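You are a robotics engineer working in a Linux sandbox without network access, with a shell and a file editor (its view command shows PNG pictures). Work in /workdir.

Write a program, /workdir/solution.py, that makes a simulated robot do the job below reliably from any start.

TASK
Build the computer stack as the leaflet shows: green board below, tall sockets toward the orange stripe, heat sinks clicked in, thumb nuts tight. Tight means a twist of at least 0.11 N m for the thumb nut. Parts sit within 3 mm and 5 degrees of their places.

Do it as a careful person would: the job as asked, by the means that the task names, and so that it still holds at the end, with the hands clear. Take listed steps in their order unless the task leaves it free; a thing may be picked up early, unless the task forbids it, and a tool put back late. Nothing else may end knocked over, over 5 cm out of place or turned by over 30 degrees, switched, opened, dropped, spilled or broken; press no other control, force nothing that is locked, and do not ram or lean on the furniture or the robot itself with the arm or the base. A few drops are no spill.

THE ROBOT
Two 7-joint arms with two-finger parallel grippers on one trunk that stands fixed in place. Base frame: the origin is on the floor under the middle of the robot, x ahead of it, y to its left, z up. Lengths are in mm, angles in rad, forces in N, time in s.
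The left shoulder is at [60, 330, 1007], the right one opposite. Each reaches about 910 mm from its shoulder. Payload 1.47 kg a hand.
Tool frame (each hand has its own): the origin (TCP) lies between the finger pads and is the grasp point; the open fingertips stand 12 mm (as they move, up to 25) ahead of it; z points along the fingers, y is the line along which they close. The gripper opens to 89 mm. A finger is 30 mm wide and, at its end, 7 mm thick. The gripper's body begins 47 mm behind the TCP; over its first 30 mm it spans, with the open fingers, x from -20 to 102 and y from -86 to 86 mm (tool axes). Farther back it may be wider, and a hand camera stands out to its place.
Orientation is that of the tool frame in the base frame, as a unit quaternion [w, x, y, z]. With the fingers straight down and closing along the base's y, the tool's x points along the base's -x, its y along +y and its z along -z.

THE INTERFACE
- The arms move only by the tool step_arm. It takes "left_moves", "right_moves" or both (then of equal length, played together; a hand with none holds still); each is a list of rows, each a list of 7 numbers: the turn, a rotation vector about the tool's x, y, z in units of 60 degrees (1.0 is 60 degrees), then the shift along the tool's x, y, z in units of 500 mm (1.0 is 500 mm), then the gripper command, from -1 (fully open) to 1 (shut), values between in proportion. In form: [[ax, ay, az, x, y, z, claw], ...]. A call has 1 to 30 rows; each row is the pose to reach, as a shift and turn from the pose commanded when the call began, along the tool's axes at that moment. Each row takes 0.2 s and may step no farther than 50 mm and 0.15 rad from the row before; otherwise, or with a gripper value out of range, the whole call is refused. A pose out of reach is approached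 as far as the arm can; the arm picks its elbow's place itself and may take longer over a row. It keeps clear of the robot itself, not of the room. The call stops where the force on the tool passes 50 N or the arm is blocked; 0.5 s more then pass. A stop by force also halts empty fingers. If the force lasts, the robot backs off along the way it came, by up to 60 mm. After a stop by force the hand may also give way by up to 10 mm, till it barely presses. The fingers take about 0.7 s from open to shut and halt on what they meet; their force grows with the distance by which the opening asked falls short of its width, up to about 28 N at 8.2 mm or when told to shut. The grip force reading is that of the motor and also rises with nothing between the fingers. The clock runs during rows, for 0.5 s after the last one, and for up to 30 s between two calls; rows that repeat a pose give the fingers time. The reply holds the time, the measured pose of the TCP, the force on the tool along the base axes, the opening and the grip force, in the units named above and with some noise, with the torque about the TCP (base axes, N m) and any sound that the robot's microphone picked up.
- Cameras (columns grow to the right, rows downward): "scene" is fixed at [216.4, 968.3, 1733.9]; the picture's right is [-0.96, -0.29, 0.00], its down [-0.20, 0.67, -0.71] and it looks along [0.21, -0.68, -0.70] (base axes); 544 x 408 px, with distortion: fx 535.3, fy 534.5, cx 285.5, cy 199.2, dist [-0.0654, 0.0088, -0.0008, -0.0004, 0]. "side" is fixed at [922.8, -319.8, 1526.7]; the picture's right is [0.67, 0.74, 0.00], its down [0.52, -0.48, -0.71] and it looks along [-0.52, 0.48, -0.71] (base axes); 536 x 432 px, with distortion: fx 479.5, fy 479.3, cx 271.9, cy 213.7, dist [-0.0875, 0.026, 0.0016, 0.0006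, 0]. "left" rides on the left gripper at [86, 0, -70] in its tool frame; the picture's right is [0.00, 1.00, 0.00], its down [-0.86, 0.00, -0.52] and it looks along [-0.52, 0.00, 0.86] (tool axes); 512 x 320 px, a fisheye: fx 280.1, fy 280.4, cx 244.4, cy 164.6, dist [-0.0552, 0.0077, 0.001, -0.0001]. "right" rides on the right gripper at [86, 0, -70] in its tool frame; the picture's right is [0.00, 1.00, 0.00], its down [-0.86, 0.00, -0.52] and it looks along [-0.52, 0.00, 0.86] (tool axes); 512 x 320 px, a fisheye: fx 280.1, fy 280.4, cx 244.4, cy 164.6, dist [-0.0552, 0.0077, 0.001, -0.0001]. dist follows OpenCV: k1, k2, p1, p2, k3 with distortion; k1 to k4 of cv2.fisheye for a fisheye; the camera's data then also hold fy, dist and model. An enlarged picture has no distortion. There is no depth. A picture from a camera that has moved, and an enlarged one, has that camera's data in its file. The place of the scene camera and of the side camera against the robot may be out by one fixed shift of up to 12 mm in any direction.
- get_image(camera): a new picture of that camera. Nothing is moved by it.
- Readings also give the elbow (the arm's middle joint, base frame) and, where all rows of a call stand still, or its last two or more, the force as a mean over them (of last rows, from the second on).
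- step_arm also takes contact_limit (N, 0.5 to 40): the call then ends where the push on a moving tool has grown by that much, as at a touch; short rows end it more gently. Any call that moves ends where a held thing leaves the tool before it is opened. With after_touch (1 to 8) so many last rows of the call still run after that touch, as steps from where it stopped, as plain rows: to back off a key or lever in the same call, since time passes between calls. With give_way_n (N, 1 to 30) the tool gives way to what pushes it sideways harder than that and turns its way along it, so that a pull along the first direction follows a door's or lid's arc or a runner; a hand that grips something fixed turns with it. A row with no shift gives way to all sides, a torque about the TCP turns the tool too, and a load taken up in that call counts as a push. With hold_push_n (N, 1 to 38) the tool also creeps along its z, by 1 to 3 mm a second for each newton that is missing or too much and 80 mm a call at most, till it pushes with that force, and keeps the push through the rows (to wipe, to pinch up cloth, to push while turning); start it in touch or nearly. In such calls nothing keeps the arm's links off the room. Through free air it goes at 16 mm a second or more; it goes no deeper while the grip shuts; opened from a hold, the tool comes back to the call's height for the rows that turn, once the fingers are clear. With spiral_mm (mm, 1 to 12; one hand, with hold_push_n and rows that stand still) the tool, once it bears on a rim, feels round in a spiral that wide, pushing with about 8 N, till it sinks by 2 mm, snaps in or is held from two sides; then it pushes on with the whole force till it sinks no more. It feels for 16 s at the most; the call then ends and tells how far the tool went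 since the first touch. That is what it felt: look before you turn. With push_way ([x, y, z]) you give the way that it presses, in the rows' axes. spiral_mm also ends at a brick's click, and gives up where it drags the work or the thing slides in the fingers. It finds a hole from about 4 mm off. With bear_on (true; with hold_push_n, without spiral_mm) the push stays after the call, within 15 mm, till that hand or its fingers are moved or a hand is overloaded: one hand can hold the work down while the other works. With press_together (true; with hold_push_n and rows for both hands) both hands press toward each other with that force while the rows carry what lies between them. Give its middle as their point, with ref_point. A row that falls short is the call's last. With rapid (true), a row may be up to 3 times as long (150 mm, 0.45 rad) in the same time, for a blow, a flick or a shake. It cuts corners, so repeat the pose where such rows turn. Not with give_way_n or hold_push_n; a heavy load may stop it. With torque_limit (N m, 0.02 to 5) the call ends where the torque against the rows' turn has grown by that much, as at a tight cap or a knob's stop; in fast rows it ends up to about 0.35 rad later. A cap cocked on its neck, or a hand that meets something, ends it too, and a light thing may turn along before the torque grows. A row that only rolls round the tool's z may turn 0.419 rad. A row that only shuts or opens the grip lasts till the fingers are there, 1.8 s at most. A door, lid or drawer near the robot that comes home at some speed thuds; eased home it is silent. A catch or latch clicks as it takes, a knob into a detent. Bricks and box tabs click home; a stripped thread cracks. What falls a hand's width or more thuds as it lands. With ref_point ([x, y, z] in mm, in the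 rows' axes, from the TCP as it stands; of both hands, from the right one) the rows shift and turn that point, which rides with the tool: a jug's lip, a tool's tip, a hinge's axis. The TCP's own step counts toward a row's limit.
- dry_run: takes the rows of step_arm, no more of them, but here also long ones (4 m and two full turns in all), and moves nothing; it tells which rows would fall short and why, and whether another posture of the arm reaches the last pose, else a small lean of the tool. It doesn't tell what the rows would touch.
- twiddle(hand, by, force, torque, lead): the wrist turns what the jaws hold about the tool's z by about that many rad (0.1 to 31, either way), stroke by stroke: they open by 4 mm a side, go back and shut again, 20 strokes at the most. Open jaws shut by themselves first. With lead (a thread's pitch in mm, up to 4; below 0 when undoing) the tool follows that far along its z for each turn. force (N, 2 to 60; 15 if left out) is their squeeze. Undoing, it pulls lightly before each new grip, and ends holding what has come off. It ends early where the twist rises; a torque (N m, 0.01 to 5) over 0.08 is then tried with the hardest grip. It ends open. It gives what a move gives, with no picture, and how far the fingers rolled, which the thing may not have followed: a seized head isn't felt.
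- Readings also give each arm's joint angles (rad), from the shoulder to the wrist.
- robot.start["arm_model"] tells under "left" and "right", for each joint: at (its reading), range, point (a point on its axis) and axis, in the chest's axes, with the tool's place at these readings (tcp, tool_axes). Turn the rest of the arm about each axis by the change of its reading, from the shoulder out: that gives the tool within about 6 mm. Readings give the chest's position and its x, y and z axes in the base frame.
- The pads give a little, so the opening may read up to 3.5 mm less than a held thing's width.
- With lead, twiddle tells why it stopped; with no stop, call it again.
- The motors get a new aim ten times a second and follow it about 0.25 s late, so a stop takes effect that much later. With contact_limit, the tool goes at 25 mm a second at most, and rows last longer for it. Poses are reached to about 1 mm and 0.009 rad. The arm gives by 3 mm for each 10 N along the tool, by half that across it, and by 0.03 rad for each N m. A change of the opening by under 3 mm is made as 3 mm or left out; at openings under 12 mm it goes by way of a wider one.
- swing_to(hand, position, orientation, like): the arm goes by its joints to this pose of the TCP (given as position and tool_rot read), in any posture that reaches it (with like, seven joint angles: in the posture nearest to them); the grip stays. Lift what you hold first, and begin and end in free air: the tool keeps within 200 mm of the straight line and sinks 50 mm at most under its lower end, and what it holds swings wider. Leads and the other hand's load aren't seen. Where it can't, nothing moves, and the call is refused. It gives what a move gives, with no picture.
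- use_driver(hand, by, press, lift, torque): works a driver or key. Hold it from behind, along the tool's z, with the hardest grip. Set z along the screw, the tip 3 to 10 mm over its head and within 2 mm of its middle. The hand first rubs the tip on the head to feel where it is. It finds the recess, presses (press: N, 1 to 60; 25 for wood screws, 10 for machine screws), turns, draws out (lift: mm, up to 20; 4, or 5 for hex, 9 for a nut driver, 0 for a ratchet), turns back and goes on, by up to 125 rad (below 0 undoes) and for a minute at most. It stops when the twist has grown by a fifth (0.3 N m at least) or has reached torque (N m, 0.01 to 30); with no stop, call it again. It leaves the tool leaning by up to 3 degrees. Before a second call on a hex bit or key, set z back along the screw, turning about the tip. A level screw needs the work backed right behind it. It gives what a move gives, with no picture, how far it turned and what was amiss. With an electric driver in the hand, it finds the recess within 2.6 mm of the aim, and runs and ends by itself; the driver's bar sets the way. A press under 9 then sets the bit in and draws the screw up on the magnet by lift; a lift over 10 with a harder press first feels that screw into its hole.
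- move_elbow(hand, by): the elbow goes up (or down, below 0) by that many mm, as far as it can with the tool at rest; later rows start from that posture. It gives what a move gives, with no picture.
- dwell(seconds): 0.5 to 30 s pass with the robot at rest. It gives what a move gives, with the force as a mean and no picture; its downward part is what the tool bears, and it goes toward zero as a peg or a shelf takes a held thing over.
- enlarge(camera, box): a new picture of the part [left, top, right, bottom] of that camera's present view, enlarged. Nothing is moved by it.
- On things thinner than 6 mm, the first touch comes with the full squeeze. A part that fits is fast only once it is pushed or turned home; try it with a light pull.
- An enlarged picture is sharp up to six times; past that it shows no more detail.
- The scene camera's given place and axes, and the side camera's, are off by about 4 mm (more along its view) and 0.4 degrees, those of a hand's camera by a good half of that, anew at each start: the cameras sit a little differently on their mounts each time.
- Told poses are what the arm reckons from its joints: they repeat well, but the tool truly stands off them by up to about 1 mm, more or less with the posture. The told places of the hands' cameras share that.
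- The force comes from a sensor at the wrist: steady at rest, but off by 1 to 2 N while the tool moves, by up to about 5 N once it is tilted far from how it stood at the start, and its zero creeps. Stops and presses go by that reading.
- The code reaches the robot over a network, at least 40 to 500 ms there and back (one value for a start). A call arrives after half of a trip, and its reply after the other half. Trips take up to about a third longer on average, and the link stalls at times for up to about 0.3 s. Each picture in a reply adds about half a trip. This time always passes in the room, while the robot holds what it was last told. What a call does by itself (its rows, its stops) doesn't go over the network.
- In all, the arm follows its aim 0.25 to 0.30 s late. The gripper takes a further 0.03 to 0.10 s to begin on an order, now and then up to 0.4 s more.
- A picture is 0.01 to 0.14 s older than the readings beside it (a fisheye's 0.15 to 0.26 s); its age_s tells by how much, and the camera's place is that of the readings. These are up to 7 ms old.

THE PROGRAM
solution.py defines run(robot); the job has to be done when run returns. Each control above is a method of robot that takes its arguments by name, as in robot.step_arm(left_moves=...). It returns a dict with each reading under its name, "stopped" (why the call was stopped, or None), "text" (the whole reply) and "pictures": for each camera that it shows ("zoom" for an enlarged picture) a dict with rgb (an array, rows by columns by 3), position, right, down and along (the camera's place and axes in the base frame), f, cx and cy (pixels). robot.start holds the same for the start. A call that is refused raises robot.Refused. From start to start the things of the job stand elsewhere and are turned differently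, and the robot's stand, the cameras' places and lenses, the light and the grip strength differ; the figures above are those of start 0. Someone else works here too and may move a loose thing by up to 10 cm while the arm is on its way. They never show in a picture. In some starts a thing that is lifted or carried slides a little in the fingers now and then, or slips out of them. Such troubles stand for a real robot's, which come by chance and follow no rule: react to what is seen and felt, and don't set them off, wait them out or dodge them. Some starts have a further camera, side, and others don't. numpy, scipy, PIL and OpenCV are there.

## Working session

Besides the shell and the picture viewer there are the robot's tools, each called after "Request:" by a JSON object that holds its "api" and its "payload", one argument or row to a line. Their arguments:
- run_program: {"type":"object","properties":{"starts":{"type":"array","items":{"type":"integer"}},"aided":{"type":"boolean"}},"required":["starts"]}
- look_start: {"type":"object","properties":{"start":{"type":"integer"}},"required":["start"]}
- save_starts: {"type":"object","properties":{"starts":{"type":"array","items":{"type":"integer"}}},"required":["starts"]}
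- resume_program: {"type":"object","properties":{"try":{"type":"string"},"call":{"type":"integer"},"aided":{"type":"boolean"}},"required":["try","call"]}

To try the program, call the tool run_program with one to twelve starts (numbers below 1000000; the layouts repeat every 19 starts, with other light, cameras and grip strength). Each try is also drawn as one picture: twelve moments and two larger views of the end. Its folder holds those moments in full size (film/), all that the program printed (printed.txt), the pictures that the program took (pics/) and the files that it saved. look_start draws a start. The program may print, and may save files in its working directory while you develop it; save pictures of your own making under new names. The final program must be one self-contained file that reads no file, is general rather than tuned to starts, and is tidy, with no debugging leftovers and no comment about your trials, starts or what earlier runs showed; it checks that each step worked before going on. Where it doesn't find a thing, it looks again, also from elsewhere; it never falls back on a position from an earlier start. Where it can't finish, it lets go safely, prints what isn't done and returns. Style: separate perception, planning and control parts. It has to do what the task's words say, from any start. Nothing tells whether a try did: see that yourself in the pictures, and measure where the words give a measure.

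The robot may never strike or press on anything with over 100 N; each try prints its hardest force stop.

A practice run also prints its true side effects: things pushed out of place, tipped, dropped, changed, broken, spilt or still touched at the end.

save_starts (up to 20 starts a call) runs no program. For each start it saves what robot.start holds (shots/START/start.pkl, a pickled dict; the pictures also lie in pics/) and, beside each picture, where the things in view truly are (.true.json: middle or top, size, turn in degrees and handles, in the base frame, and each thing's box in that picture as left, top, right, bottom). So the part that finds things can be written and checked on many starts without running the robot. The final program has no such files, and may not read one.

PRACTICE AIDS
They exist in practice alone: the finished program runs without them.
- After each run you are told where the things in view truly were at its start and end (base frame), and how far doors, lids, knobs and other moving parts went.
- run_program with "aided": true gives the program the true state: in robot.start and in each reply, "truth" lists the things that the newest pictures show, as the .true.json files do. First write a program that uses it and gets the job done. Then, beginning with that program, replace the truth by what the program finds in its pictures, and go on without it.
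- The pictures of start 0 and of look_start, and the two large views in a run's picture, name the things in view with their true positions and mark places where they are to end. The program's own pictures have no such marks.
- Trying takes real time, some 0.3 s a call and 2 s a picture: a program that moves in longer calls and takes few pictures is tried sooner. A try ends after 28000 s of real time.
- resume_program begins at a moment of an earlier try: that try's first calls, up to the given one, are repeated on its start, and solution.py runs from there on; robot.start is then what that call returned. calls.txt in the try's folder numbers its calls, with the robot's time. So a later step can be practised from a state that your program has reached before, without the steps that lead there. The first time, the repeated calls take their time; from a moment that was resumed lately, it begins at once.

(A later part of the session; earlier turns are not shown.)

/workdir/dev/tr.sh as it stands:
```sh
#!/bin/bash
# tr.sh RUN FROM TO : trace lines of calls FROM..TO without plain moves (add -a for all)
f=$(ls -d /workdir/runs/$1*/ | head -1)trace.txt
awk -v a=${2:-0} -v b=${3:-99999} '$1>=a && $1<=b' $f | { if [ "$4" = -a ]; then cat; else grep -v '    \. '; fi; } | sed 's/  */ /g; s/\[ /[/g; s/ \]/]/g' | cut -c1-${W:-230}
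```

Request:
{"api": "run_program", "payload": {
  "starts": [1,4,9,12]
}}

```text
start 1: the program ran to its end; ended at 524 s after 405 calls; force stops 0; side effects: none; picture: runs/017_start1/film.png
truly, at the start (base frame, mm): stack base middle [538.0, 2.0, 772.0], turned -122.0 degrees; green circuit board middle [388.0, 172.0, 765.0], turned -89.0 degrees; purple circuit board middle [488.0, 174.0, 765.0], turned -89.0 degrees; brass sleeve middle [442.0, -144.0, 763.0], turned -93.0 degrees; brass sleeve middle [486.0, -147.0, 763.0], turned -93.0 degrees; brass sleeve middle [530.0, -149.0, 763.0], turned -93.0 degrees; brass sleeve middle [574.0, -152.0, 763.0], turned -93.0 degrees; heat sink middle [403.0, 19.0, 748.0], turned 163.0 degrees; heat sink middle [632.0, -146.0, 748.0], turned -18.0 degrees; thumb nut middle [439.0, -190.0, 760.0], turned 87.0 degrees; thumb nut middle [483.0, -193.0, 760.0], turned 87.0 degrees; thumb nut middle [527.0, -195.0, 760.0], turned 87.0 degrees; thumb nut middle [571.0, -198.0, 760.0], turned 87.0 degrees; board rest middle [438.0, 174.0, 748.0], turned -89.0 degrees; peg holder middle [507.0, -171.0, 748.0], turned -93.0 degrees; folded orange t-shirt middle [445.0, 345.0, 771.0], turned -89.0 degrees
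truly, at the end (base frame, mm): stack base middle [538.0, 2.0, 772.0], turned -122.0 degrees; green circuit board middle [538.0, 0.0, 770.0], turned -122.0 degrees; purple circuit board middle [488.0, 174.0, 765.0], turned -89.0 degrees; brass sleeve middle [538.0, 48.0, 779.0], turned -100.0 degrees; brass sleeve middle [539.0, 47.0, 809.0], turned -91.0 degrees; brass sleeve middle [538.0, -44.0, 779.0], turned -105.0 degrees; brass sleeve middle [579.0, 22.0, 779.0], turned -92.0 degrees; heat sink middle [538.0, 1.0, 773.0], turned 148.0 degrees; heat sink middle [632.0, -146.0, 748.0], turned -18.0 degrees; thumb nut middle [439.0, -190.0, 760.0], turned 87.0 degrees; thumb nut middle [483.0, -192.0, 760.0], turned 87.0 degrees; thumb nut middle [527.0, -194.0, 760.0], turned 87.0 degrees; thumb nut middle [571.0, -196.0, 760.0], turned 87.0 degrees; folded orange t-shirt middle [445.0, 345.0, 771.0], turned -89.0 degrees; folded orange t-shirt middle [455.0, 350.0, 750.0], turned -91.0 degrees; orange t-shirt middle [427.0, 636.0, 766.0], its own corners (two of the hem, then the upper outer ends) [[410.0, 644.0, 741.0], [444.0, 586.0, 741.0], [466.0, 549.0, 745.0], [361.0, 709.0, 741.0]], the middle of its top edge [428.0, 521.0, 741.0], 24% lying open
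sleeve 3: the sleeve 3 is not on its seat
sleeve 4: no sleeve can be brought to its seat
sleeve 4: no sleeve can be brought to its seat
sleeve 4: no sleeve can be brought to its seat
Stopped: the sleeve 4 could not be fitted. Not done: sleeve 4, purple board, upper heat sink, thumb nut 1, thumb nut 2, thumb nut 3, thumb nut 4.
t 523.9 calls 405

start 4: the program ran to its end; ended at 546 s after 441 calls; force stops 0; side effects: none; picture: runs/017_start4/film.png
truly, at the start (base frame, mm): stack base middle [601.0, -10.0, 772.0], turned 128.0 degrees; green circuit board middle [646.0, 163.0, 765.0], turned -141.0 degrees; purple circuit board middle [709.0, 85.0, 765.0], turned -141.0 degrees; brass sleeve middle [387.0, 2.0, 763.0], turned -135.0 degrees; brass sleeve middle [418.0, -29.0, 763.0], turned -135.0 degrees; brass sleeve middle [449.0, -60.0, 763.0], turned -135.0 degrees; brass sleeve middle [481.0, -91.0, 763.0], turned -135.0 degrees; heat sink middle [756.0, 28.0, 748.0], turned 51.0 degrees; heat sink middle [653.0, -108.0, 748.0], turned 164.0 degrees; thumb nut middle [355.0, -30.0, 760.0], turned 45.0 degrees; thumb nut middle [386.0, -62.0, 760.0], turned 45.0 degrees; thumb nut middle [417.0, -93.0, 760.0], turned 45.0 degrees; thumb nut middle [448.0, -124.0, 760.0], turned 45.0 degrees; peg holder middle [418.0, -61.0, 748.0], turned -135.0 degrees; board rest middle [678.0, 124.0, 748.0], turned -141.0 degrees; folded orange t-shirt middle [771.0, 283.0, 771.0], turned -134.0 degrees
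truly, at the end (base frame, mm): stack base middle [599.0, -11.0, 772.0], turned 130.0 degrees; green circuit board middle [599.0, -11.0, 770.0], turned 130.0 degrees; purple circuit board middle [709.0, 85.0, 765.0], turned -141.0 degrees; brass sleeve middle [606.0, -56.0, 779.0], turned -164.0 degrees; brass sleeve middle [642.0, -25.0, 809.0], turned -151.0 degrees; brass sleeve middle [642.0, -26.0, 779.0], turned -123.0 degrees; brass sleeve middle [555.0, 3.0, 779.0], turned -120.0 degrees; heat sink middle [756.0, 28.0, 748.0], turned 51.0 degrees; heat sink middle [601.0, -13.0, 775.0], turned 131.0 degrees; thumb nut middle [354.0, -30.0, 760.0], turned 45.0 degrees; thumb nut middle [386.0, -61.0, 760.0], turned 45.0 degrees; thumb nut middle [417.0, -92.0, 760.0], turned 45.0 degrees; thumb nut middle [448.0, -123.0, 760.0], turned 45.0 degrees
sleeve 3: the sleeve 3 is not on its seat
sleeve 4: no sleeve can be brought to its seat
sleeve 4: no sleeve can be brought to its seat
sleeve 4: no sleeve can be brought to its seat
Stopped: the sleeve 4 could not be fitted. Not done: sleeve 4, purple board, upper heat sink, thumb nut 1, thumb nut 2, thumb nut 3, thumb nut 4.
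t 545.8 calls 441

start 9: the program ran to its end; ended at 1318 s after 536 calls; force stops 0; side effects: none; picture: runs/017_start9/film.png
truly, at the start (base frame, mm): stack base middle [597.0, 108.0, 772.0], turned 142.0 degrees; green circuit board middle [752.0, 148.0, 765.0], turned -122.0 degrees; purple circuit board middle [837.0, 94.0, 765.0], turned -122.0 degrees; brass sleeve middle [496.0, 23.0, 763.0], turned -126.0 degrees; brass sleeve middle [531.0, -3.0, 763.0], turned -126.0 degrees; brass sleeve middle [567.0, -29.0, 763.0], turned -126.0 degrees; brass sleeve middle [602.0, -55.0, 763.0], turned -126.0 degrees; heat sink middle [734.0, 37.0, 748.0], turned -102.0 degrees; heat sink middle [755.0, -20.0, 748.0], turned -111.0 degrees; thumb nut middle [468.0, -15.0, 760.0], turned 54.0 degrees; thumb nut middle [504.0, -41.0, 760.0], turned 54.0 degrees; thumb nut middle [540.0, -67.0, 760.0], turned 54.0 degrees; thumb nut middle [575.0, -92.0, 760.0], turned 54.0 degrees; peg holder middle [535.0, -35.0, 748.0], turned -126.0 degrees
truly, at the end (base frame, mm): stack base middle [592.0, 107.0, 772.0], turned 142.0 degrees; green circuit board middle [592.0, 107.0, 770.0], turned 142.0 degrees; purple circuit board middle [592.0, 106.0, 801.0], turned 142.0 degrees; brass sleeve middle [577.0, 149.0, 779.0], turned -106.0 degrees; brass sleeve middle [608.0, 64.0, 779.0], turned -105.0 degrees; brass sleeve middle [546.0, 113.0, 779.0], turned -117.0 degrees; brass sleeve middle [637.0, 101.0, 778.0], turned -105.0 degrees; heat sink middle [593.0, 107.0, 773.0], turned -128.0 degrees; heat sink middle [592.0, 106.0, 805.0], turned -128.0 degrees; thumb nut middle [546.0, 112.0, 807.0], turned 58.0 degrees; thumb nut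 middle [608.0, 64.0, 807.0], turned 29.0 degrees; thumb nut middle [576.0, 150.0, 807.0], turned 64.0 degrees; thumb nut middle [637.0, 101.0, 807.0], turned -7.0 degrees
purple board: the purple board is not where it was
purple board: the purple board is not where it was
t 1318.0 calls 536

start 12: the program ran to its end; ended at 619 s after 426 calls; force stops 0; side effects: none; picture: runs/017_start12/film.png
truly, at the start (base frame, mm): stack base middle [522.0, 56.0, 772.0], turned -96.0 degrees; green circuit board middle [590.0, 198.0, 765.0], turned -139.0 degrees; purple circuit board middle [656.0, 123.0, 765.0], turned -139.0 degrees; brass sleeve middle [377.0, 26.0, 763.0], turned -154.0 degrees; brass sleeve middle [396.0, -14.0, 763.0], turned -154.0 degrees; brass sleeve middle [416.0, -53.0, 763.0], turned -154.0 degrees; brass sleeve middle [435.0, -93.0, 763.0], turned -154.0 degrees; heat sink middle [686.0, -52.0, 748.0], turned -128.0 degrees; heat sink middle [623.0, -95.0, 748.0], turned -91.0 degrees; thumb nut middle [335.0, 6.0, 760.0], turned 26.0 degrees; thumb nut middle [355.0, -34.0, 760.0], turned 26.0 degrees; thumb nut middle [374.0, -73.0, 760.0], turned 26.0 degrees; thumb nut middle [394.0, -113.0, 760.0], turned 26.0 degrees; peg holder middle [385.0, -44.0, 748.0], turned -154.0 degrees; board rest middle [623.0, 161.0, 748.0], turned -139.0 degrees
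truly, at the end (base frame, mm): stack base middle [522.0, 56.0, 772.0], turned -96.0 degrees; green circuit board middle [522.0, 56.0, 770.0], turned -96.0 degrees; purple circuit board middle [656.0, 123.0, 765.0], turned -139.0 degrees; brass sleeve middle [551.0, 93.0, 779.0], turned -159.0 degrees; brass sleeve middle [502.0, 98.0, 779.0], turned -158.0 degrees; brass sleeve middle [551.0, 93.0, 809.0], turned -177.0 degrees; brass sleeve middle [541.0, 15.0, 779.0], turned -165.0 degrees; heat sink middle [686.0, -52.0, 748.0], turned -128.0 degrees; heat sink middle [522.0, 57.0, 773.0], turned -96.0 degrees; thumb nut middle [335.0, 5.0, 760.0], turned 26.0 degrees; thumb nut middle [355.0, -34.0, 760.0], turned 26.0 degrees; thumb nut middle [374.0, -74.0, 760.0], turned 26.0 degrees; thumb nut middle [394.0, -113.0, 760.0], turned 26.0 degrees
sleeve 2: the sleeve 2 is not on its seat
sleeve 4: no sleeve can be brought to its seat
sleeve 4: no sleeve can be brought to its seat
sleeve 4: no sleeve can be brought to its seat
Stopped: the sleeve 4 could not be fitted. Not done: sleeve 4, purple board, upper heat sink, thumb nut 1, thumb nut 2, thumb nut 3, thumb nut 4.
t 618.9 calls 426
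```

```bash
cd /workdir && for r in 017_start1 017_start4 017_start12 017_start9; do echo == $r; dev/tr.sh $r | grep -B1 -E "< seen_height" | grep -E "match SLEEVE" | cut -c1-110; done; echo; dev/tr.sh 017_start4 | grep -n -E "> (fit_part|click|calib|change)" | head -8; dev/tr.sh 017_start4 | awk '/fit_part lower/,/fit_part sleeve 1/' | grep -v "match STACK" | cut -c1-190
```

```text
== 017_start1
 151 207.2 match SLEEVE 0.99 [539.72 -45.08 765.94][0.64 -0.27 -122.1] d [2.77 -1.62 2.29] 0.0s
 201 279.3 match SLEEVE 1.00 [579.42 23.39 765.22][0.04 -0.17 -122.27] d [1.33 0.75 2.41] 0.0s
 234 322.3 match SLEEVE 0.80 [537.33 44.45 786.78][-0.14 -0.54 -122.29] d [-0.49 -3.21 23.97] 0.2s
 297 399.1 match SLEEVE 0.90 [538.48 49.13 764.21][0.26 -0.11 -122.23] d [0.63 1.33 1.41] 0.0s
== 017_start4
 192 274.2 match SLEEVE 0.94 [555.39 4.56 763.16][0.2 0.05 127.81] d [-1.57 -1.53 2.64] 0.0s
 217 306.5 match SLEEVE 0.98 [606.12 -54.59 762.76][0.3 0.05 129.36] d [1.45 0.88 2.24] 0.0s
 244 342.2 match SLEEVE 0.99 [642.59 -24.25 764.05][0.62 0.06 129.37] d [1.44 0.32 3.53] 0.0s
 312 418.6 match SLEEVE 0.79 [642.63 -24.93 762.41][0.61 0.11 129.49] d [1.42 -0.32 1.89] 0.0s
== 017_start12
 169 264.4 match SLEEVE 1.00 [544.44 14.73 767.54][-0.41 -0.13 -95.91] d [0.7 0.02 2.34] 0.0s
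 198 306.8 match SLEEVE 1.00 [553.62 94.13 768.31][-0.24 -0.4 -95.93] d [1. 1.6 3.11] 0.0s
 268 406.6 match SLEEVE 0.86 [554.15 93.53 767.78][-0.18 -0.21 -96.3] d [-1.52 0.37 2.58] 0.0s
 299 452.7 match SLEEVE 0.99 [504.87 98.67 767.51][-0.15 -0.35 -95.91] d [0.32 0.99 2.31] 0.0s
== 017_start9
 147 224.8 match SLEEVE 0.98 [548.68 112.91 763.67][0.3 -0.42 141.81] d [-2.66 0.83 1.66] 0.0s
 175 264.2 match SLEEVE 0.99 [610.48 64.1 764.07][0.35 -0.31 141.03] d [1.75 -0.08 2.05] 0.0s
 202 302.7 match SLEEVE 1.00 [640.43 101.52 764.4][0.33 -0.47 141.15] d [1.04 -0.5 2.39] 0.0s
 232 345.4 match SLEEVE 0.99 [579.58 149.92 763.6][0.18 -0.28 141.24] d [1.19 -0.65 1.59] 0.0s

1: 0 0.0 > change_hands
5: 15 35.4 > calibrate
35: 58 83.9 > fit_part green board
57: 84 119.1 > fit_part lower heat sink
60: 84 119.1 > change_hands
61: 87 126.0 > calibrate
100: 143 202.0 > click lower heat sink 
107: 160 225.8 > fit_part sleeve 1
 84 119.1 > fit_part lower heat sink
 84 119.1 > fitting lower heat sink 
 84 119.1 < fitting R cost 3.2 tip (0, 0, 8) at [653.77 -111.48 767.11][-179.98 -0.02 -16.7] -> [601.18 -10.5 792.41][180. 0. -52.93]
 84 119.1 > change_hands
 87 126.0 > calibrate
 102 148.5 match BASE 0.74 [601.55 -9.9 736.96][-0.14 0.45 128.27] d [0.37 0.6 2.26] 0.1s
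 102 148.5 match BASE 0.71 [601.52 -9.36 736.97][-0.15 0.12 128.04] d [0.34 1.14 2.26] 0.1s
 102 148.5 match BASE 0.66 [599.29 -8.77 737.49][0.11 -0.21 128.23] d [-1.89 1.73 2.79] 0.1s
 102 148.5 match BASE 0.77 [600.29 -7.11 737.54][-0.36 -0.49 128.13] d [-0.89 3.39 2.83] 0.1s
 102 148.5 match BASE 0.78 [601.57 -7.82 737.55][-0.54 -0.4 128.35] d [0.39 2.68 2.85] 0.1s
 102 148.5 fit_pose BASE 0.72 [600.78 -9.06 737.39][0.02 -0.06 127.5] d [-0.06 -0.47 0.09] [0.59 -0.39 0.72][0.17 -0.12 0.54] 0.2s
 102 148.5 fit_pose BASE 0.74 [600.78 -9.08 736.92][0.03 -0.11 127.38] d [-0. -0.02 -0.47] [0.26 -0.11 0.32][0.04 -0.08 0.14] 0.2s
 102 148.5 > take 
 108 157.0 match SINK 0.94 [652.19 -107.5 737.2][0.36 -0.07 73.67] d [-1.6 3.97 2.5] 0.1s
 108 157.0 fit_pose SINK 0.93 [652.09 -107.48 736.92][0.02 -0. 73.69] d [0.03 -0.01 0.] 0.0s
 110 160.6 r step 5 {'contact_limit': 5} [652.6 -107.7 769.4] F [0.1 -0.1 0.3] Tz 0.0 w 37.5 q7 0.3 
 113 163.4 fit_pose SINK 1.00 [651.8 -107.69 736.92][0.06 -0. 73.29] d [-0.29 -0.22 0.] 0.0s
 114 165.1 > insert lower heat sink 
 118 170.6 > check_load 
 119 170.6 match SINK 0.99 [601.43 -11.02 783.62][0.12 -0.11 36.99] d [-0.06 -0.35 0.] 0.0s
 119 170.6 < check_load [-0.39 0.2 32.78][-179.47 0.16 -89.6]
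 120 170.6 match BASE 0.78 [600.6 -9.29 736.92][-0.03 -0.07 127.57] d [-0.18 -0.2 0.01] 0.2s
 120 170.6 fit_pose BASE 0.77 [600.58 -9.27 736.93][-0.05 -0.12 127.6] d [-0.02 0.02 0.01] 0.0s
 121 170.6 fit_pose BOARD 0.77 [601.33 -9.73 758.92][-0.02 -0.04 127.65] d [0.74 -0.46 0.01] 0.0s
 123 173.8 r step 4 {'contact_limit': 6} [602.6 -11.3 798.7] F [-0.3 0.3 1.5] Tz -0.01 w 27.9 q7 1.1 
 127 179.5 r step 4 {'contact_limit': 6} [601.6 -10.2 796.3] F [-0.5 0.3 0.1] Tz -0.01 w 27.9 q7 1.1 stopped in row 4 (right hand): TOUCH 
 127 179.5 load in goal [0.17 1.09 3.51][0.33 -0. 0.31]
 128 186.5 r step 3 {'hold_push_n': 8, 'spiral_mm': 3, 'push_way': [-0.0, -0.0, 1.0]} [599.6 -11.6 796.4] F [-0.6 0.2 0.4] Tz -0.02 w 27.9 q7 1.1 stopped in row 3 (right hand): it sank and b
 128 186.5 load in goal [-1.8 1.13 3.61][0.22 -0.82 0.82]
 131 190.1 > check_load 
 132 190.1 match SINK 0.71 [603.8 -13.51 783.22][-0.01 0.03 37.15] d [1.8 -1.98 -0.] 0.0s
 132 190.1 match SINK 0.78 [599.5 -7.97 779.8][2.47 0.75 37.78] d [-2.5 3.56 -3.42] 0.1s
 132 190.1 < check_load [-4.77 -0.02 36.15][-176.86 -0.44 -90.1]
 133 190.1 match BASE 0.56 [601.97 -12.63 736.92][0.04 0.06 127.77] d [1.38 -3.37 0.] 0.1s
 133 190.1 fit_pose BASE 0.60 [601.9 -12.61 736.93][0.07 0.14 127.76] d [-0.07 0.02 0.] 0.0s
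 134 190.1 fit_pose BOARD 0.34 [601.9 -13.25 758.92][-0. 0.01 127.22] d [0. -0.64 0.] 0.0s
 136 193.4 r step 4 {'contact_limit': 6} [604.8 -17. 801.9] F [0. 0.5 -0.1] Tz 0.0 w 27.9 q7 1.1 
 140 199.4 r step 4 {'contact_limit': 6} [605.2 -17.3 798.3] F [-0.2 -0.3 0.8] Tz 0.0 w 27.9 q7 1.1 stopped in row 4 (right hand): TOUCH 
 140 199.4 load in goal [0.74 -0.47 1.92][-0.35 -0.02 -0.16]
 140 199.4 load in goal [0.74 -0.47 1.92][-0.35 -0.02 -0.16]
 142 202.0 > seen_height lower heat sink
 143 202.0 match SINK 0.75 [604.86 -17.43 764.21][0.01 -0.07 127.63] d [2.96 -4.82 1.99] 0.0s
 143 202.0 < seen_height inf
 143 202.0 > click lower heat sink 
 154 217.3 r step 6 {'contact_limit': 4} [604.4 -14.2 809.6] F [0.7 -0.1 4.2] Tz -0.01 w 0.0 q7 1.1 stopped in row 3 (right hand): TOUCH 
 155 219.5 r step 8 {'hold_push_n': 28} [607.6 -14.1 809.2] F [-8.1 -5.5 27.7] Tz -0.08 w 0.0 q7 1.1 
 156 221.8 r step 8 {'hold_push_n': 36} [607.9 -13.8 809.2] F [-12.4 -7.4 35.8] Tz -0.11 w 0.0 q7 1.1 
 159 225.8 > seen_height lower heat sink
 160 225.8 match SINK 0.66 [604.7 -14.8 763.14][-0.12 1.29 128.7] d [2.8 -2.19 0.92] 0.0s
 160 225.8 < seen_height 0.9
 160 225.8 > fit_part sleeve 1
```

```bash
cd /workdir && wc -l src/*.py && cat dev/build.sh && cat src/a_geometry.py src/b_parts.py
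```

```text
  254 src/a_geometry.py
  219 src/b_parts.py
  188 src/c_picture.py
  134 src/d_finding.py
  178 src/d_scene.py
  212 src/e_planning.py
  117 src/f_control.py
  351 src/g_job.py
 1653 total
#!/bin/sh
# build.sh [final]
cd /workdir
if [ "$1" = final ]; then cat src/*.py > solution.py; else cat src/*.py dev/debug.py $1 > solution.py; fi
python3 -c "compile(open('solution.py').read(),'s','exec')"
"""Builds the computer stack: board, heat sink, sleeves, board, heat sink, thumb nuts.

Lengths are in mm, angles in rad, forces in N. Poses are 4 x 4 matrices.
"""
import functools
import itertools
from collections import Counter
from dataclasses import dataclass, field, replace

import cv2
import numpy as np
from scipy.spatial.transform import Rotation


# ======================================================================================
# Geometry
# ======================================================================================

def make_pose(shift=(0, 0, 0), turn=(0, 0, 0)):
    """The pose with this origin and this rotation vector."""
    pose = np.eye(4)
    pose[:3, :3] = cv2.Rodrigues(np.array(turn, float))[0]
    pose[:3, 3] = shift
    return pose


def flat_pose(x, y, z, yaw=0.0):
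    return make_pose((x, y, z), (0, 0, yaw))


def shifted(pose, shift):
    """The pose moved along the base axes."""
    return make_pose(shift) @ pose


def raised(pose, height):
    return shifted(pose, (0, 0, height))


def turned(pose, turn):
    """The pose turned where it stands, about the base axes."""
    result = make_pose(turn=turn) @ pose
    result[:3, 3] = pose[:3, 3]
    return result


def inverse(pose):
    result = np.eye(4)
    result[:3, :3] = pose[:3, :3].T
    result[:3, 3] = -pose[:3, :3].T @ pose[:3, 3]
    return result


def apply(pose, points):
    return np.asarray(points, float) @ pose[:3, :3].T + pose[:3, 3]


def turn_of(pose):
    return Rotation.from_matrix(pose[:3, :3]).as_rotvec()


def yaw_of(pose):
    return np.arctan2(pose[1, 0], pose[0, 0])


def tilt_of(pose):
    return np.arccos(np.clip(pose[2, 2], -1, 1))


def wrap(angle):
    return (angle + np.pi) % (2 * np.pi) - np.pi


def unit(vectors):
    return vectors / (np.linalg.norm(vectors, axis=-1, keepdims=True) + 1e-12)


def gap(a, b):
    """Distance and angle between two poses."""
    step = inverse(a) @ b
    return np.linalg.norm(step[:3, 3]), np.linalg.norm(turn_of(step))


def flat_distance(a, b):
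    return np.linalg.norm(a[:2, 3] - b[:2, 3])


def rectangle(xs, ys):
    return np.array([(xs[0], ys[0]), (xs[1], ys[0]), (xs[1], ys[1]), (xs[0], ys[1])], float)


def ring(radius, count, phase=0.0):
    angles = phase + 2 * np.pi * np.arange(count) / count
    return radius * np.stack([np.cos(angles), np.sin(angles)], axis=1)


class Shape:
    """A rigid thing as boxes and upright cylinders, with points along the edges that show."""

    UP = np.array([0.0, 0.0, 1.0])

    def __init__(self, spacing):
        self.spacing = spacing
        self.boxes = np.zeros((0, 2, 3))
        self.cylinders = []
        self.edges = np.zeros((0, 4, 3))    # point, tangent, normals of the two faces

    def _add(self, *columns):
        rows = np.stack(np.broadcast_arrays(*(np.asarray(c, float) for c in columns)), axis=1)
        self.edges = np.concatenate([self.edges, rows])

    def line(self, start, end, face_a=UP, face_b=UP, inset=0.0):
        start, end = np.array(start, float), np.array(end, float)
        length = np.linalg.norm(end - start) - 2 * inset
        count = max(1, round(length / self.spacing))
        way = unit(end - start)
        steps = inset + length * (np.arange(count) + 0.5) / count
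        self._add(start + steps[:, None] * way, way, face_a, face_b)

    def outline(self, corners, z, walls=False, inset=0.0, face=UP):
        """A level polygon, anticlockwise: a painted one, or the rim of a prism."""
        for start, end in zip(corners, np.roll(corners, -1, axis=0)):
            side = np.cross(unit(np.append(end - start, 0)), self.UP)
            self.line((*start, z), (*end, z), face, side if walls else face, inset)

    def posts(self, corners, zs):
        """The upright edges of a prism."""
        sides = unit(np.roll(corners, -1, axis=0) - corners)[:, ::-1] * (1, -1)
        for corner, before, after in zip(corners, np.roll(sides, 1, axis=0), sides):
            self.line((*corner, zs[0]), (*corner, zs[1]), (*before, 0), (*after, 0))

    def circle(self, x, y, z, radius, wall=False, face=UP):
        count = max(16, round(2 * np.pi * radius / self.spacing))
        out = np.pad(ring(1.0, count), ((0, 0), (0, 1)))
        self._add((x, y, z) + radius * out, np.cross(self.UP, out), face, out if wall else face)

    def solid(self, xs, ys, zs):
        """A box that hides what is behind it and brings no edges of its own."""
        self.boxes = np.concatenate([self.boxes, np.array([xs, ys, zs], float).T[None]])

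    def box(self, xs, ys, zs, inset=0.0, foot=False, posts=False):
        corners = rectangle(xs, ys)
        self.solid(xs, ys, zs)
        self.outline(corners, zs[1], True, inset)
        if foot:
            self.outline(corners, zs[0], True, inset, -self.UP)
        if posts:
            self.posts(corners, zs)

    def cylinder(self, x, y, radius, zs, top=True, foot=False):
        self.cylinders.append((x, y, radius, *zs))
        if top:
            self.circle(x, y, zs[1], radius, True)
        if foot:
            self.circle(x, y, zs[0], radius, True, -self.UP)

    def add(self, other, shift):
        """Takes in another shape, moved but not turned."""
        x, y, z = shift
        self.boxes = np.concatenate([self.boxes, other.boxes + shift])
        self.cylinders += [tuple(np.add(c, (x, y, 0, z, z))) for c in other.cylinders]
        self.edges = np.concatenate([self.edges, other.edges + np.outer((1, 0, 0, 0), shift)])
        return self

    def facing(self, eye):
        """Points and tangents of the edges and outlines that face an eye."""
        sight = unit(eye - self.edges[:, 0])
        front = np.einsum("nfi,ni->nf", self.edges[:, 2:], sight).max(axis=1) > 0.05
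        points, tangents = [self.edges[front, 0]], [self.edges[front, 1]]
        for x, y, radius, low, high in self.cylinders:
            toward = eye[:2] - (x, y)
            distance = np.linalg.norm(toward)
            if distance < max(2 * radius, 0.2 * abs(eye[2] - high)):
                continue
            heights = np.arange(low + self.spacing / 2, high, self.spacing)
            for side in (-1, 1):
                angle = np.arctan2(toward[1], toward[0]) + side * np.arccos(radius / distance)
                foot = (x + radius * np.cos(angle), y + radius * np.sin(angle), 0)
                points.append(foot + heights[:, None] * self.UP)
                tangents.append(np.tile(self.UP, (len(heights), 1)))
        return np.concatenate(points), np.concatenate(tangents)

    def hides(self, eye, points, grow):
        """Which points the solids, grown by this much, hide from an eye."""
        sight = eye - points
        sight[np.abs(sight) < 1e-9] = 1e-9
        near = (self.boxes[:, 0] - grow - points[:, None]) / sight[:, None]
        far = (self.boxes[:, 1] + grow - points[:, None]) / sight[:, None]
        enter = np.maximum(np.minimum(near, far).max(axis=2), 0)
        leave = np.maximum(near, far).min(axis=2)
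        hidden = ((enter < leave) & (leave < 1)).any(axis=1)
        for x, y, radius, low, high in self.cylinders:
            ends = (np.array([[low - grow], [high + grow]]) - points[:, 2]) / sight[:, 2]
            enter, leave = np.maximum(ends.min(axis=0), 0), np.minimum(ends.max(axis=0), 1)
            offset = points[:, :2] - (x, y)
            closest = -(offset * sight[:, :2]).sum(axis=1) / (sight[:, :2] ** 2).sum(axis=1)
            passing = offset + np.clip(closest, enter, leave)[:, None] * sight[:, :2]
            hidden |= (enter < leave) & (np.linalg.norm(passing, axis=1) < radius + grow)
        return hidden

    def distance(self, points):
        """Distance of each point from the nearest solid; negative inside."""
        middle, half = self.boxes.mean(axis=1), (self.boxes[:, 1] - self.boxes[:, 0]) / 2
        excesses = [np.abs(points[:, None] - middle) - half] if len(middle) else []
        for x, y, radius, low, high in self.cylinders:
            radial = np.linalg.norm(points[:, :2] - (x, y), axis=1) - radius
            axial = np.abs(points[:, 2] - (low + high) / 2) - (high - low) / 2
            excesses.append(np.stack([radial, axial], axis=1)[:, None])
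        distances = [np.linalg.norm(np.maximum(e, 0), axis=2) + np.minimum(e.max(axis=2), 0)
                     for e in excesses]
        return np.concatenate(distances, axis=1).min(axis=1)

    def bounds(self):
        corners = [self.boxes.reshape(-1, 3)]
        corners += [[(x - r, y - r, low), (x + r, y + r, high)]
                    for x, y, r, low, high in self.cylinders]
        corners = np.concatenate(corners)
        return corners.min(axis=0), corners.max(axis=0)

    def corners(self, margin=0.0):
        low, high = self.bounds()
        return np.array(list(itertools.product(*zip(low - margin, high + margin))))

    def middle(self):
        return np.mean(self.bounds(), axis=0)

    def radius(self):
        return np.linalg.norm(np.ptp(self.bounds(), axis=0)) / 2


def hidden_by(solids, eye, points, grow):
    """Which points the placed shapes, each given as (shape, pose), hide from an eye."""
    hidden, sights = np.zeros(len(points), bool), unit(points - eye)
    for shape, pose in solids:
        middle = apply(pose, shape.middle()) - eye
        near = np.linalg.norm(np.cross(sights, middle), axis=1) < shape.radius() + grow
        if near.any():
            into = inverse(pose)
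            hidden[near] |= shape.hides(apply(into, eye), apply(into, points[near]), grow)
    return hidden


def clearance(first, second, enough=15.0):
    """The least distance between two placed shapes; negative where they overlap."""
    least = enough
    for (shape, pose), (other, where) in ((first, second), (second, first)):
        points = apply(inverse(pose) @ where, other.edges[:, 0])
        low, high = shape.bounds()
        near = ((points > low - enough) & (points < high + enough)).all(axis=1)
        if near.any():
            least = min(least, shape.distance(points[near]).min())
    return least


# ======================================================================================
# The parts of the kit. Each has its origin under its middle; +x is the sockets' end of a
# board and the stripe's end of the base.
# ======================================================================================

STUDS = [(39.0, 24.0), (-39.0, 24.0), (-39.0, -24.0), (39.0, -24.0)]
PLATE_TOP, STANDOFF_TOP, STUD_TOP = 12.0, 22.0, 64.8
BOARD_TOP, DIE_TOP, FRAME_TOP, SOCKET_TOP = 1.6, 3.3, 7.0, 15.8
SINK_WIDTH, SINK_HEIGHT = 28.0, 16.0
SLEEVE_WIDTH, SLEEVE_HEIGHT = 11.0, 30.0
NUT_WIDTH, NUT_HEIGHT, NUT_NECK = 19.0, 24.0, 14.0
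REST_TOP, HOLDER_TOP = 17.0, 8.0
LEAFLET_WIDTH, LEAFLET_LENGTH, LEAFLET_SLOPE = 420.0, 297.0, 1.095


def base_shape():
    shape = Shape(1.5)
    shape.box((-61.7, 61.7), (-45.7, 45.7), (0, PLATE_TOP - 0.2), inset=3)
    shape.outline(rectangle((54, 58), (-22, 22)), PLATE_TOP)
    for x, y in STUDS:
        standoff = ring(4.5, 6, np.pi / 2) + (x, y)
        shape.outline(standoff, STANDOFF_TOP, walls=True)
        shape.outline(standoff, PLATE_TOP, walls=True, face=-Shape.UP)
        shape.posts(standoff, (PLATE_TOP, STANDOFF_TOP))
        shape.solid((x - 3.4, x + 3.4), (y - 2.6, y + 2.6), (PLATE_TOP, STANDOFF_TOP))
        shape.cylinder(x, y, 2.45, (STANDOFF_TOP, STUD_TOP - 1.2), top=False)
        shape.circle(x, y, STUD_TOP, 1.45)
    return shape


def board_shape():
    shape = Shape(1.5)
    shape.box((-44, 44), (-29, 29), (0, BOARD_TOP), inset=3, foot=True)
    for x, y in STUDS:
        shape.circle(x, y, BOARD_TOP, 3.0)
        shape.circle(x, y, BOARD_TOP, 4.6)
    outer, inner = (-16.5, 16.5), (-14.25, 14.25)
    shape.outline(rectangle(outer, outer), FRAME_TOP, walls=True, inset=1)
    shape.outline(rectangle(inner, inner), FRAME_TOP, inset=1)
    for wall in ((outer[0], inner[0]), (inner[1], outer[1])):
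        shape.solid(wall, outer, (BOARD_TOP, FRAME_TOP))
        shape.solid(outer, wall, (BOARD_TOP, FRAME_TOP))
    shape.box((-9, 9), (-9, 9), (BOARD_TOP, DIE_TOP))
    shape.box((-36, -23), (-7, 7), (BOARD_TOP, 2.8))
    shape.box((-26, 26), (23.5, 28.2), (BOARD_TOP, 9.7))
    for xs in ((-17.4, -2.6), (2.6, 17.4)):
        shape.box(xs, (-29, -20), (BOARD_TOP, 7.4), posts=True)
    shape.box((25, 44.9), (-15.5, 0.5), (BOARD_TOP, 14.8), posts=True)
    shape.box((28, 44.9), (2, 15.5), (BOARD_TOP, SOCKET_TOP), posts=True)
    return shape


def sink_shape():
    shape = Shape(3.0)
    sides, fin, web = (-SINK_WIDTH / 2, SINK_WIDTH / 2), 3.0, 4.0
    shape.solid(sides, sides, (0, web))
    shape.outline(rectangle(sides, sides), 0.3, walls=True, face=-Shape.UP)
    shape.posts(rectangle(sides, sides), (0, SINK_HEIGHT))
    starts = np.linspace(sides[0], sides[1] - fin, 6)
    for x, y in itertools.product(starts, starts):
        shape.box((x, x + fin), (y, y + fin), (web, SINK_HEIGHT))
    return shape


def sleeve_shape():
    shape = Shape(0.8)
    shape.cylinder(0, 0, SLEEVE_WIDTH / 2, (0, SLEEVE_HEIGHT), foot=True)
    shape.circle(0, 0, SLEEVE_HEIGHT, 2.7)
    return shape


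def nut_shape():
    shape = Shape(0.8)
    shape.cylinder(0, 0, 4.9, (0, NUT_NECK), top=False, foot=True)
    shape.cylinder(0, 0, NUT_WIDTH / 2 - 0.2, (NUT_NECK, NUT_HEIGHT), foot=True)
    shape.circle(0, 0, NUT_HEIGHT, 2.7)
    return shape


def holder_shape():
    shape = Shape(3.0)
    shape.box((-41.8, 41.8), (-85.8, 85.8), (0, HOLDER_TOP), inset=2)
    return shape


def rest_shape():
    shape = Shape(3.0)
    shape.box((-39.8, 39.8), (-87.8, 87.8), (0, 5), inset=2)
    for xs in ((-33, -27), (27, 33)):
        shape.box(xs, (-85, 85), (5, REST_TOP))
    return shape


def leaflet_shape():
    """The sheet with a margin and the room behind it; y runs up the sheet, z out of it."""
    shape = Shape(12.0)
    half, length = LEAFLET_WIDTH / 2 + 8, LEAFLET_LENGTH + 8
    shape.box((-half, half), (-8, length), (-100, 8), posts=True)
    return shape


BASE, BOARD, SINK, SLEEVE, NUT = base_shape(), board_shape(), sink_shape(), sleeve_shape(), nut_shape()
HOLDER, REST, LEAFLET = holder_shape(), rest_shape(), leaflet_shape()


@dataclass(frozen=True)
class Grip:
    """Where the fingertips go on a resting part, and where the hand's camera may then face."""
    tip: tuple
    headings: tuple
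    width: float
    play: float = 10.0
    cost: float = 0.0


@dataclass(eq=False)
class Attitude:
    """A way in which a part rests, and the turn about the upright after which it looks the same."""
    period: float
    grips: tuple = ()
    lie: np.ndarray = field(default_factory=make_pose)
    quarter_turns: int = 0


@dataclass(eq=False)
class Kind:
    """A kind of thing. Its first attitude is the upright one."""
    name: str
    shape: Shape
    attitudes: tuple
    hue: float = None
    size: float = 34.0
    painted: tuple = ()
    spread: float = 14.0

    def like_turns(self):
        period = self.attitudes[0].period
        return headings(round(2 * np.pi / period) if period else 12)


def headings(count, first=0.0):
    return tuple(first + 2 * np.pi * np.arange(count) / count)


def board_kind(name, hue):
    painted = [(x, y, BOARD_TOP) for x in (-30, -20, 21) for y in (-18, 18)]
    grips = (Grip((0, 0, -3), headings(2), 58, 12),
             Grip((0, 0, 1.8), headings(2), 57.3, 12, cost=2),
             Grip((35, -7.5, 11), headings(2, np.pi / 2), 20, 4, cost=4))
    return Kind(name, BOARD, (Attitude(2 * np.pi, grips),), hue, 60, painted, 30)


BASE_PLATE = Kind("base", BASE, (Attitude(2 * np.pi),), 41, 12,
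                  [(56, y, PLATE_TOP) for y in (-15, 0, 15)], 70)
PEG_HOLDER = Kind("peg holder", HOLDER, (Attitude(np.pi),), spread=85)
BOARD_REST = Kind("board rest", REST, (Attitude(np.pi),), spread=75)
GREEN_BOARD, PURPLE_BOARD = board_kind("green board", 147), board_kind("purple board", -64)
HEAT_SINK = Kind("heat sink", SINK, (
    Attitude(np.pi / 2, (Grip((0, 0, 8), headings(4), SINK_WIDTH),
                         Grip((0, 0, 5), headings(4), SINK_WIDTH, cost=0.3))),))
BRASS_SLEEVE = Kind("sleeve", SLEEVE, (
    Attitude(0, (Grip((0, 0, 18), headings(12), SLEEVE_WIDTH),)),),
    69, 14, [(0, 0, z) for z in (6, 12, 18)])
THUMB_NUT = Kind("thumb nut", NUT, (
    Attitude(0, (Grip((0, 0, 18), headings(12), NUT_WIDTH),)),),
    8, 22, [(0, 0, z) for z in (6, 12, 15)])
STANDS = {BOARD_REST: (GREEN_BOARD, PURPLE_BOARD), PEG_HOLDER: (THUMB_NUT, BRASS_SLEEVE)}


@dataclass(eq=False)
class Step:
    """A part's seat in the frame of the base, and the height at which its way in begins."""
    name: str
    kind: Kind
    seat: tuple
    mouth: float


def leaflet_steps():
    upper = STANDOFF_TOP + BOARD_TOP + SLEEVE_HEIGHT
    return [
        Step("green board", GREEN_BOARD, (0, 0, STANDOFF_TOP), STUD_TOP),
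        Step("lower heat sink", HEAT_SINK, (0, 0, STANDOFF_TOP + DIE_TOP), STANDOFF_TOP + FRAME_TOP),
        *(Step(f"sleeve {n}", BRASS_SLEEVE, (*stud, STANDOFF_TOP + BOARD_TOP), STUD_TOP)
          for n, stud in enumerate(STUDS, 1)),
        Step("purple board", PURPLE_BOARD, (0, 0, upper), STUD_TOP),
        Step("upper heat sink", HEAT_SINK, (0, 0, upper + DIE_TOP), upper + FRAME_TOP),
        *(Step(f"thumb nut {n}", THUMB_NUT, (*STUDS[index], upper + BOARD_TOP), STUD_TOP)
          for n, index in enumerate((0, 2, 1, 3), 1))]


FULL_OPENING, FINGER_WIDTH = 88.8, 30.0


def fingertip(opening):
    """How far the fingertips stand ahead of the TCP."""
    return float(np.interp(opening, (12.7, 26.7, 44.0, 58.1, 75.9, 88.8),
                           (24.8, 24.5, 23.2, 21.0, 16.5, 11.6)))


@functools.lru_cache(maxsize=64)
def hand_shape(opening):
    """The gripper with its camera, in the tool frame."""
    shape, half, tip = Shape(4.0), opening / 2, fingertip(opening)
    for side in (-1, 1):
        for width, inner, outer, zs in ((15, 0, 7, (tip - 10, tip)),
                                        (15, 0, 13, (tip - 40, tip - 10)),
                                        (15, 0, 20, (tip - 52, tip - 40)),
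                                        (8, 0, 46, (tip - 85, tip - 52))):
            shape.box((-width, width), sorted((side * (half + inner), side * (half + outer))), zs,
                      foot=True, posts=True)
    for xs, ys, zs in (((-30, 30), (-53, 53), (-150, -47)),
                       ((-58, -30), (-20, 20), (-118, -72)),
                       ((68, 104), (-16, 16), (-92, -54)),
                       ((-55, 55), (-55, 55), (-290, -150))):
        shape.box(xs, ys, zs, foot=True, posts=True)
    return shape
```

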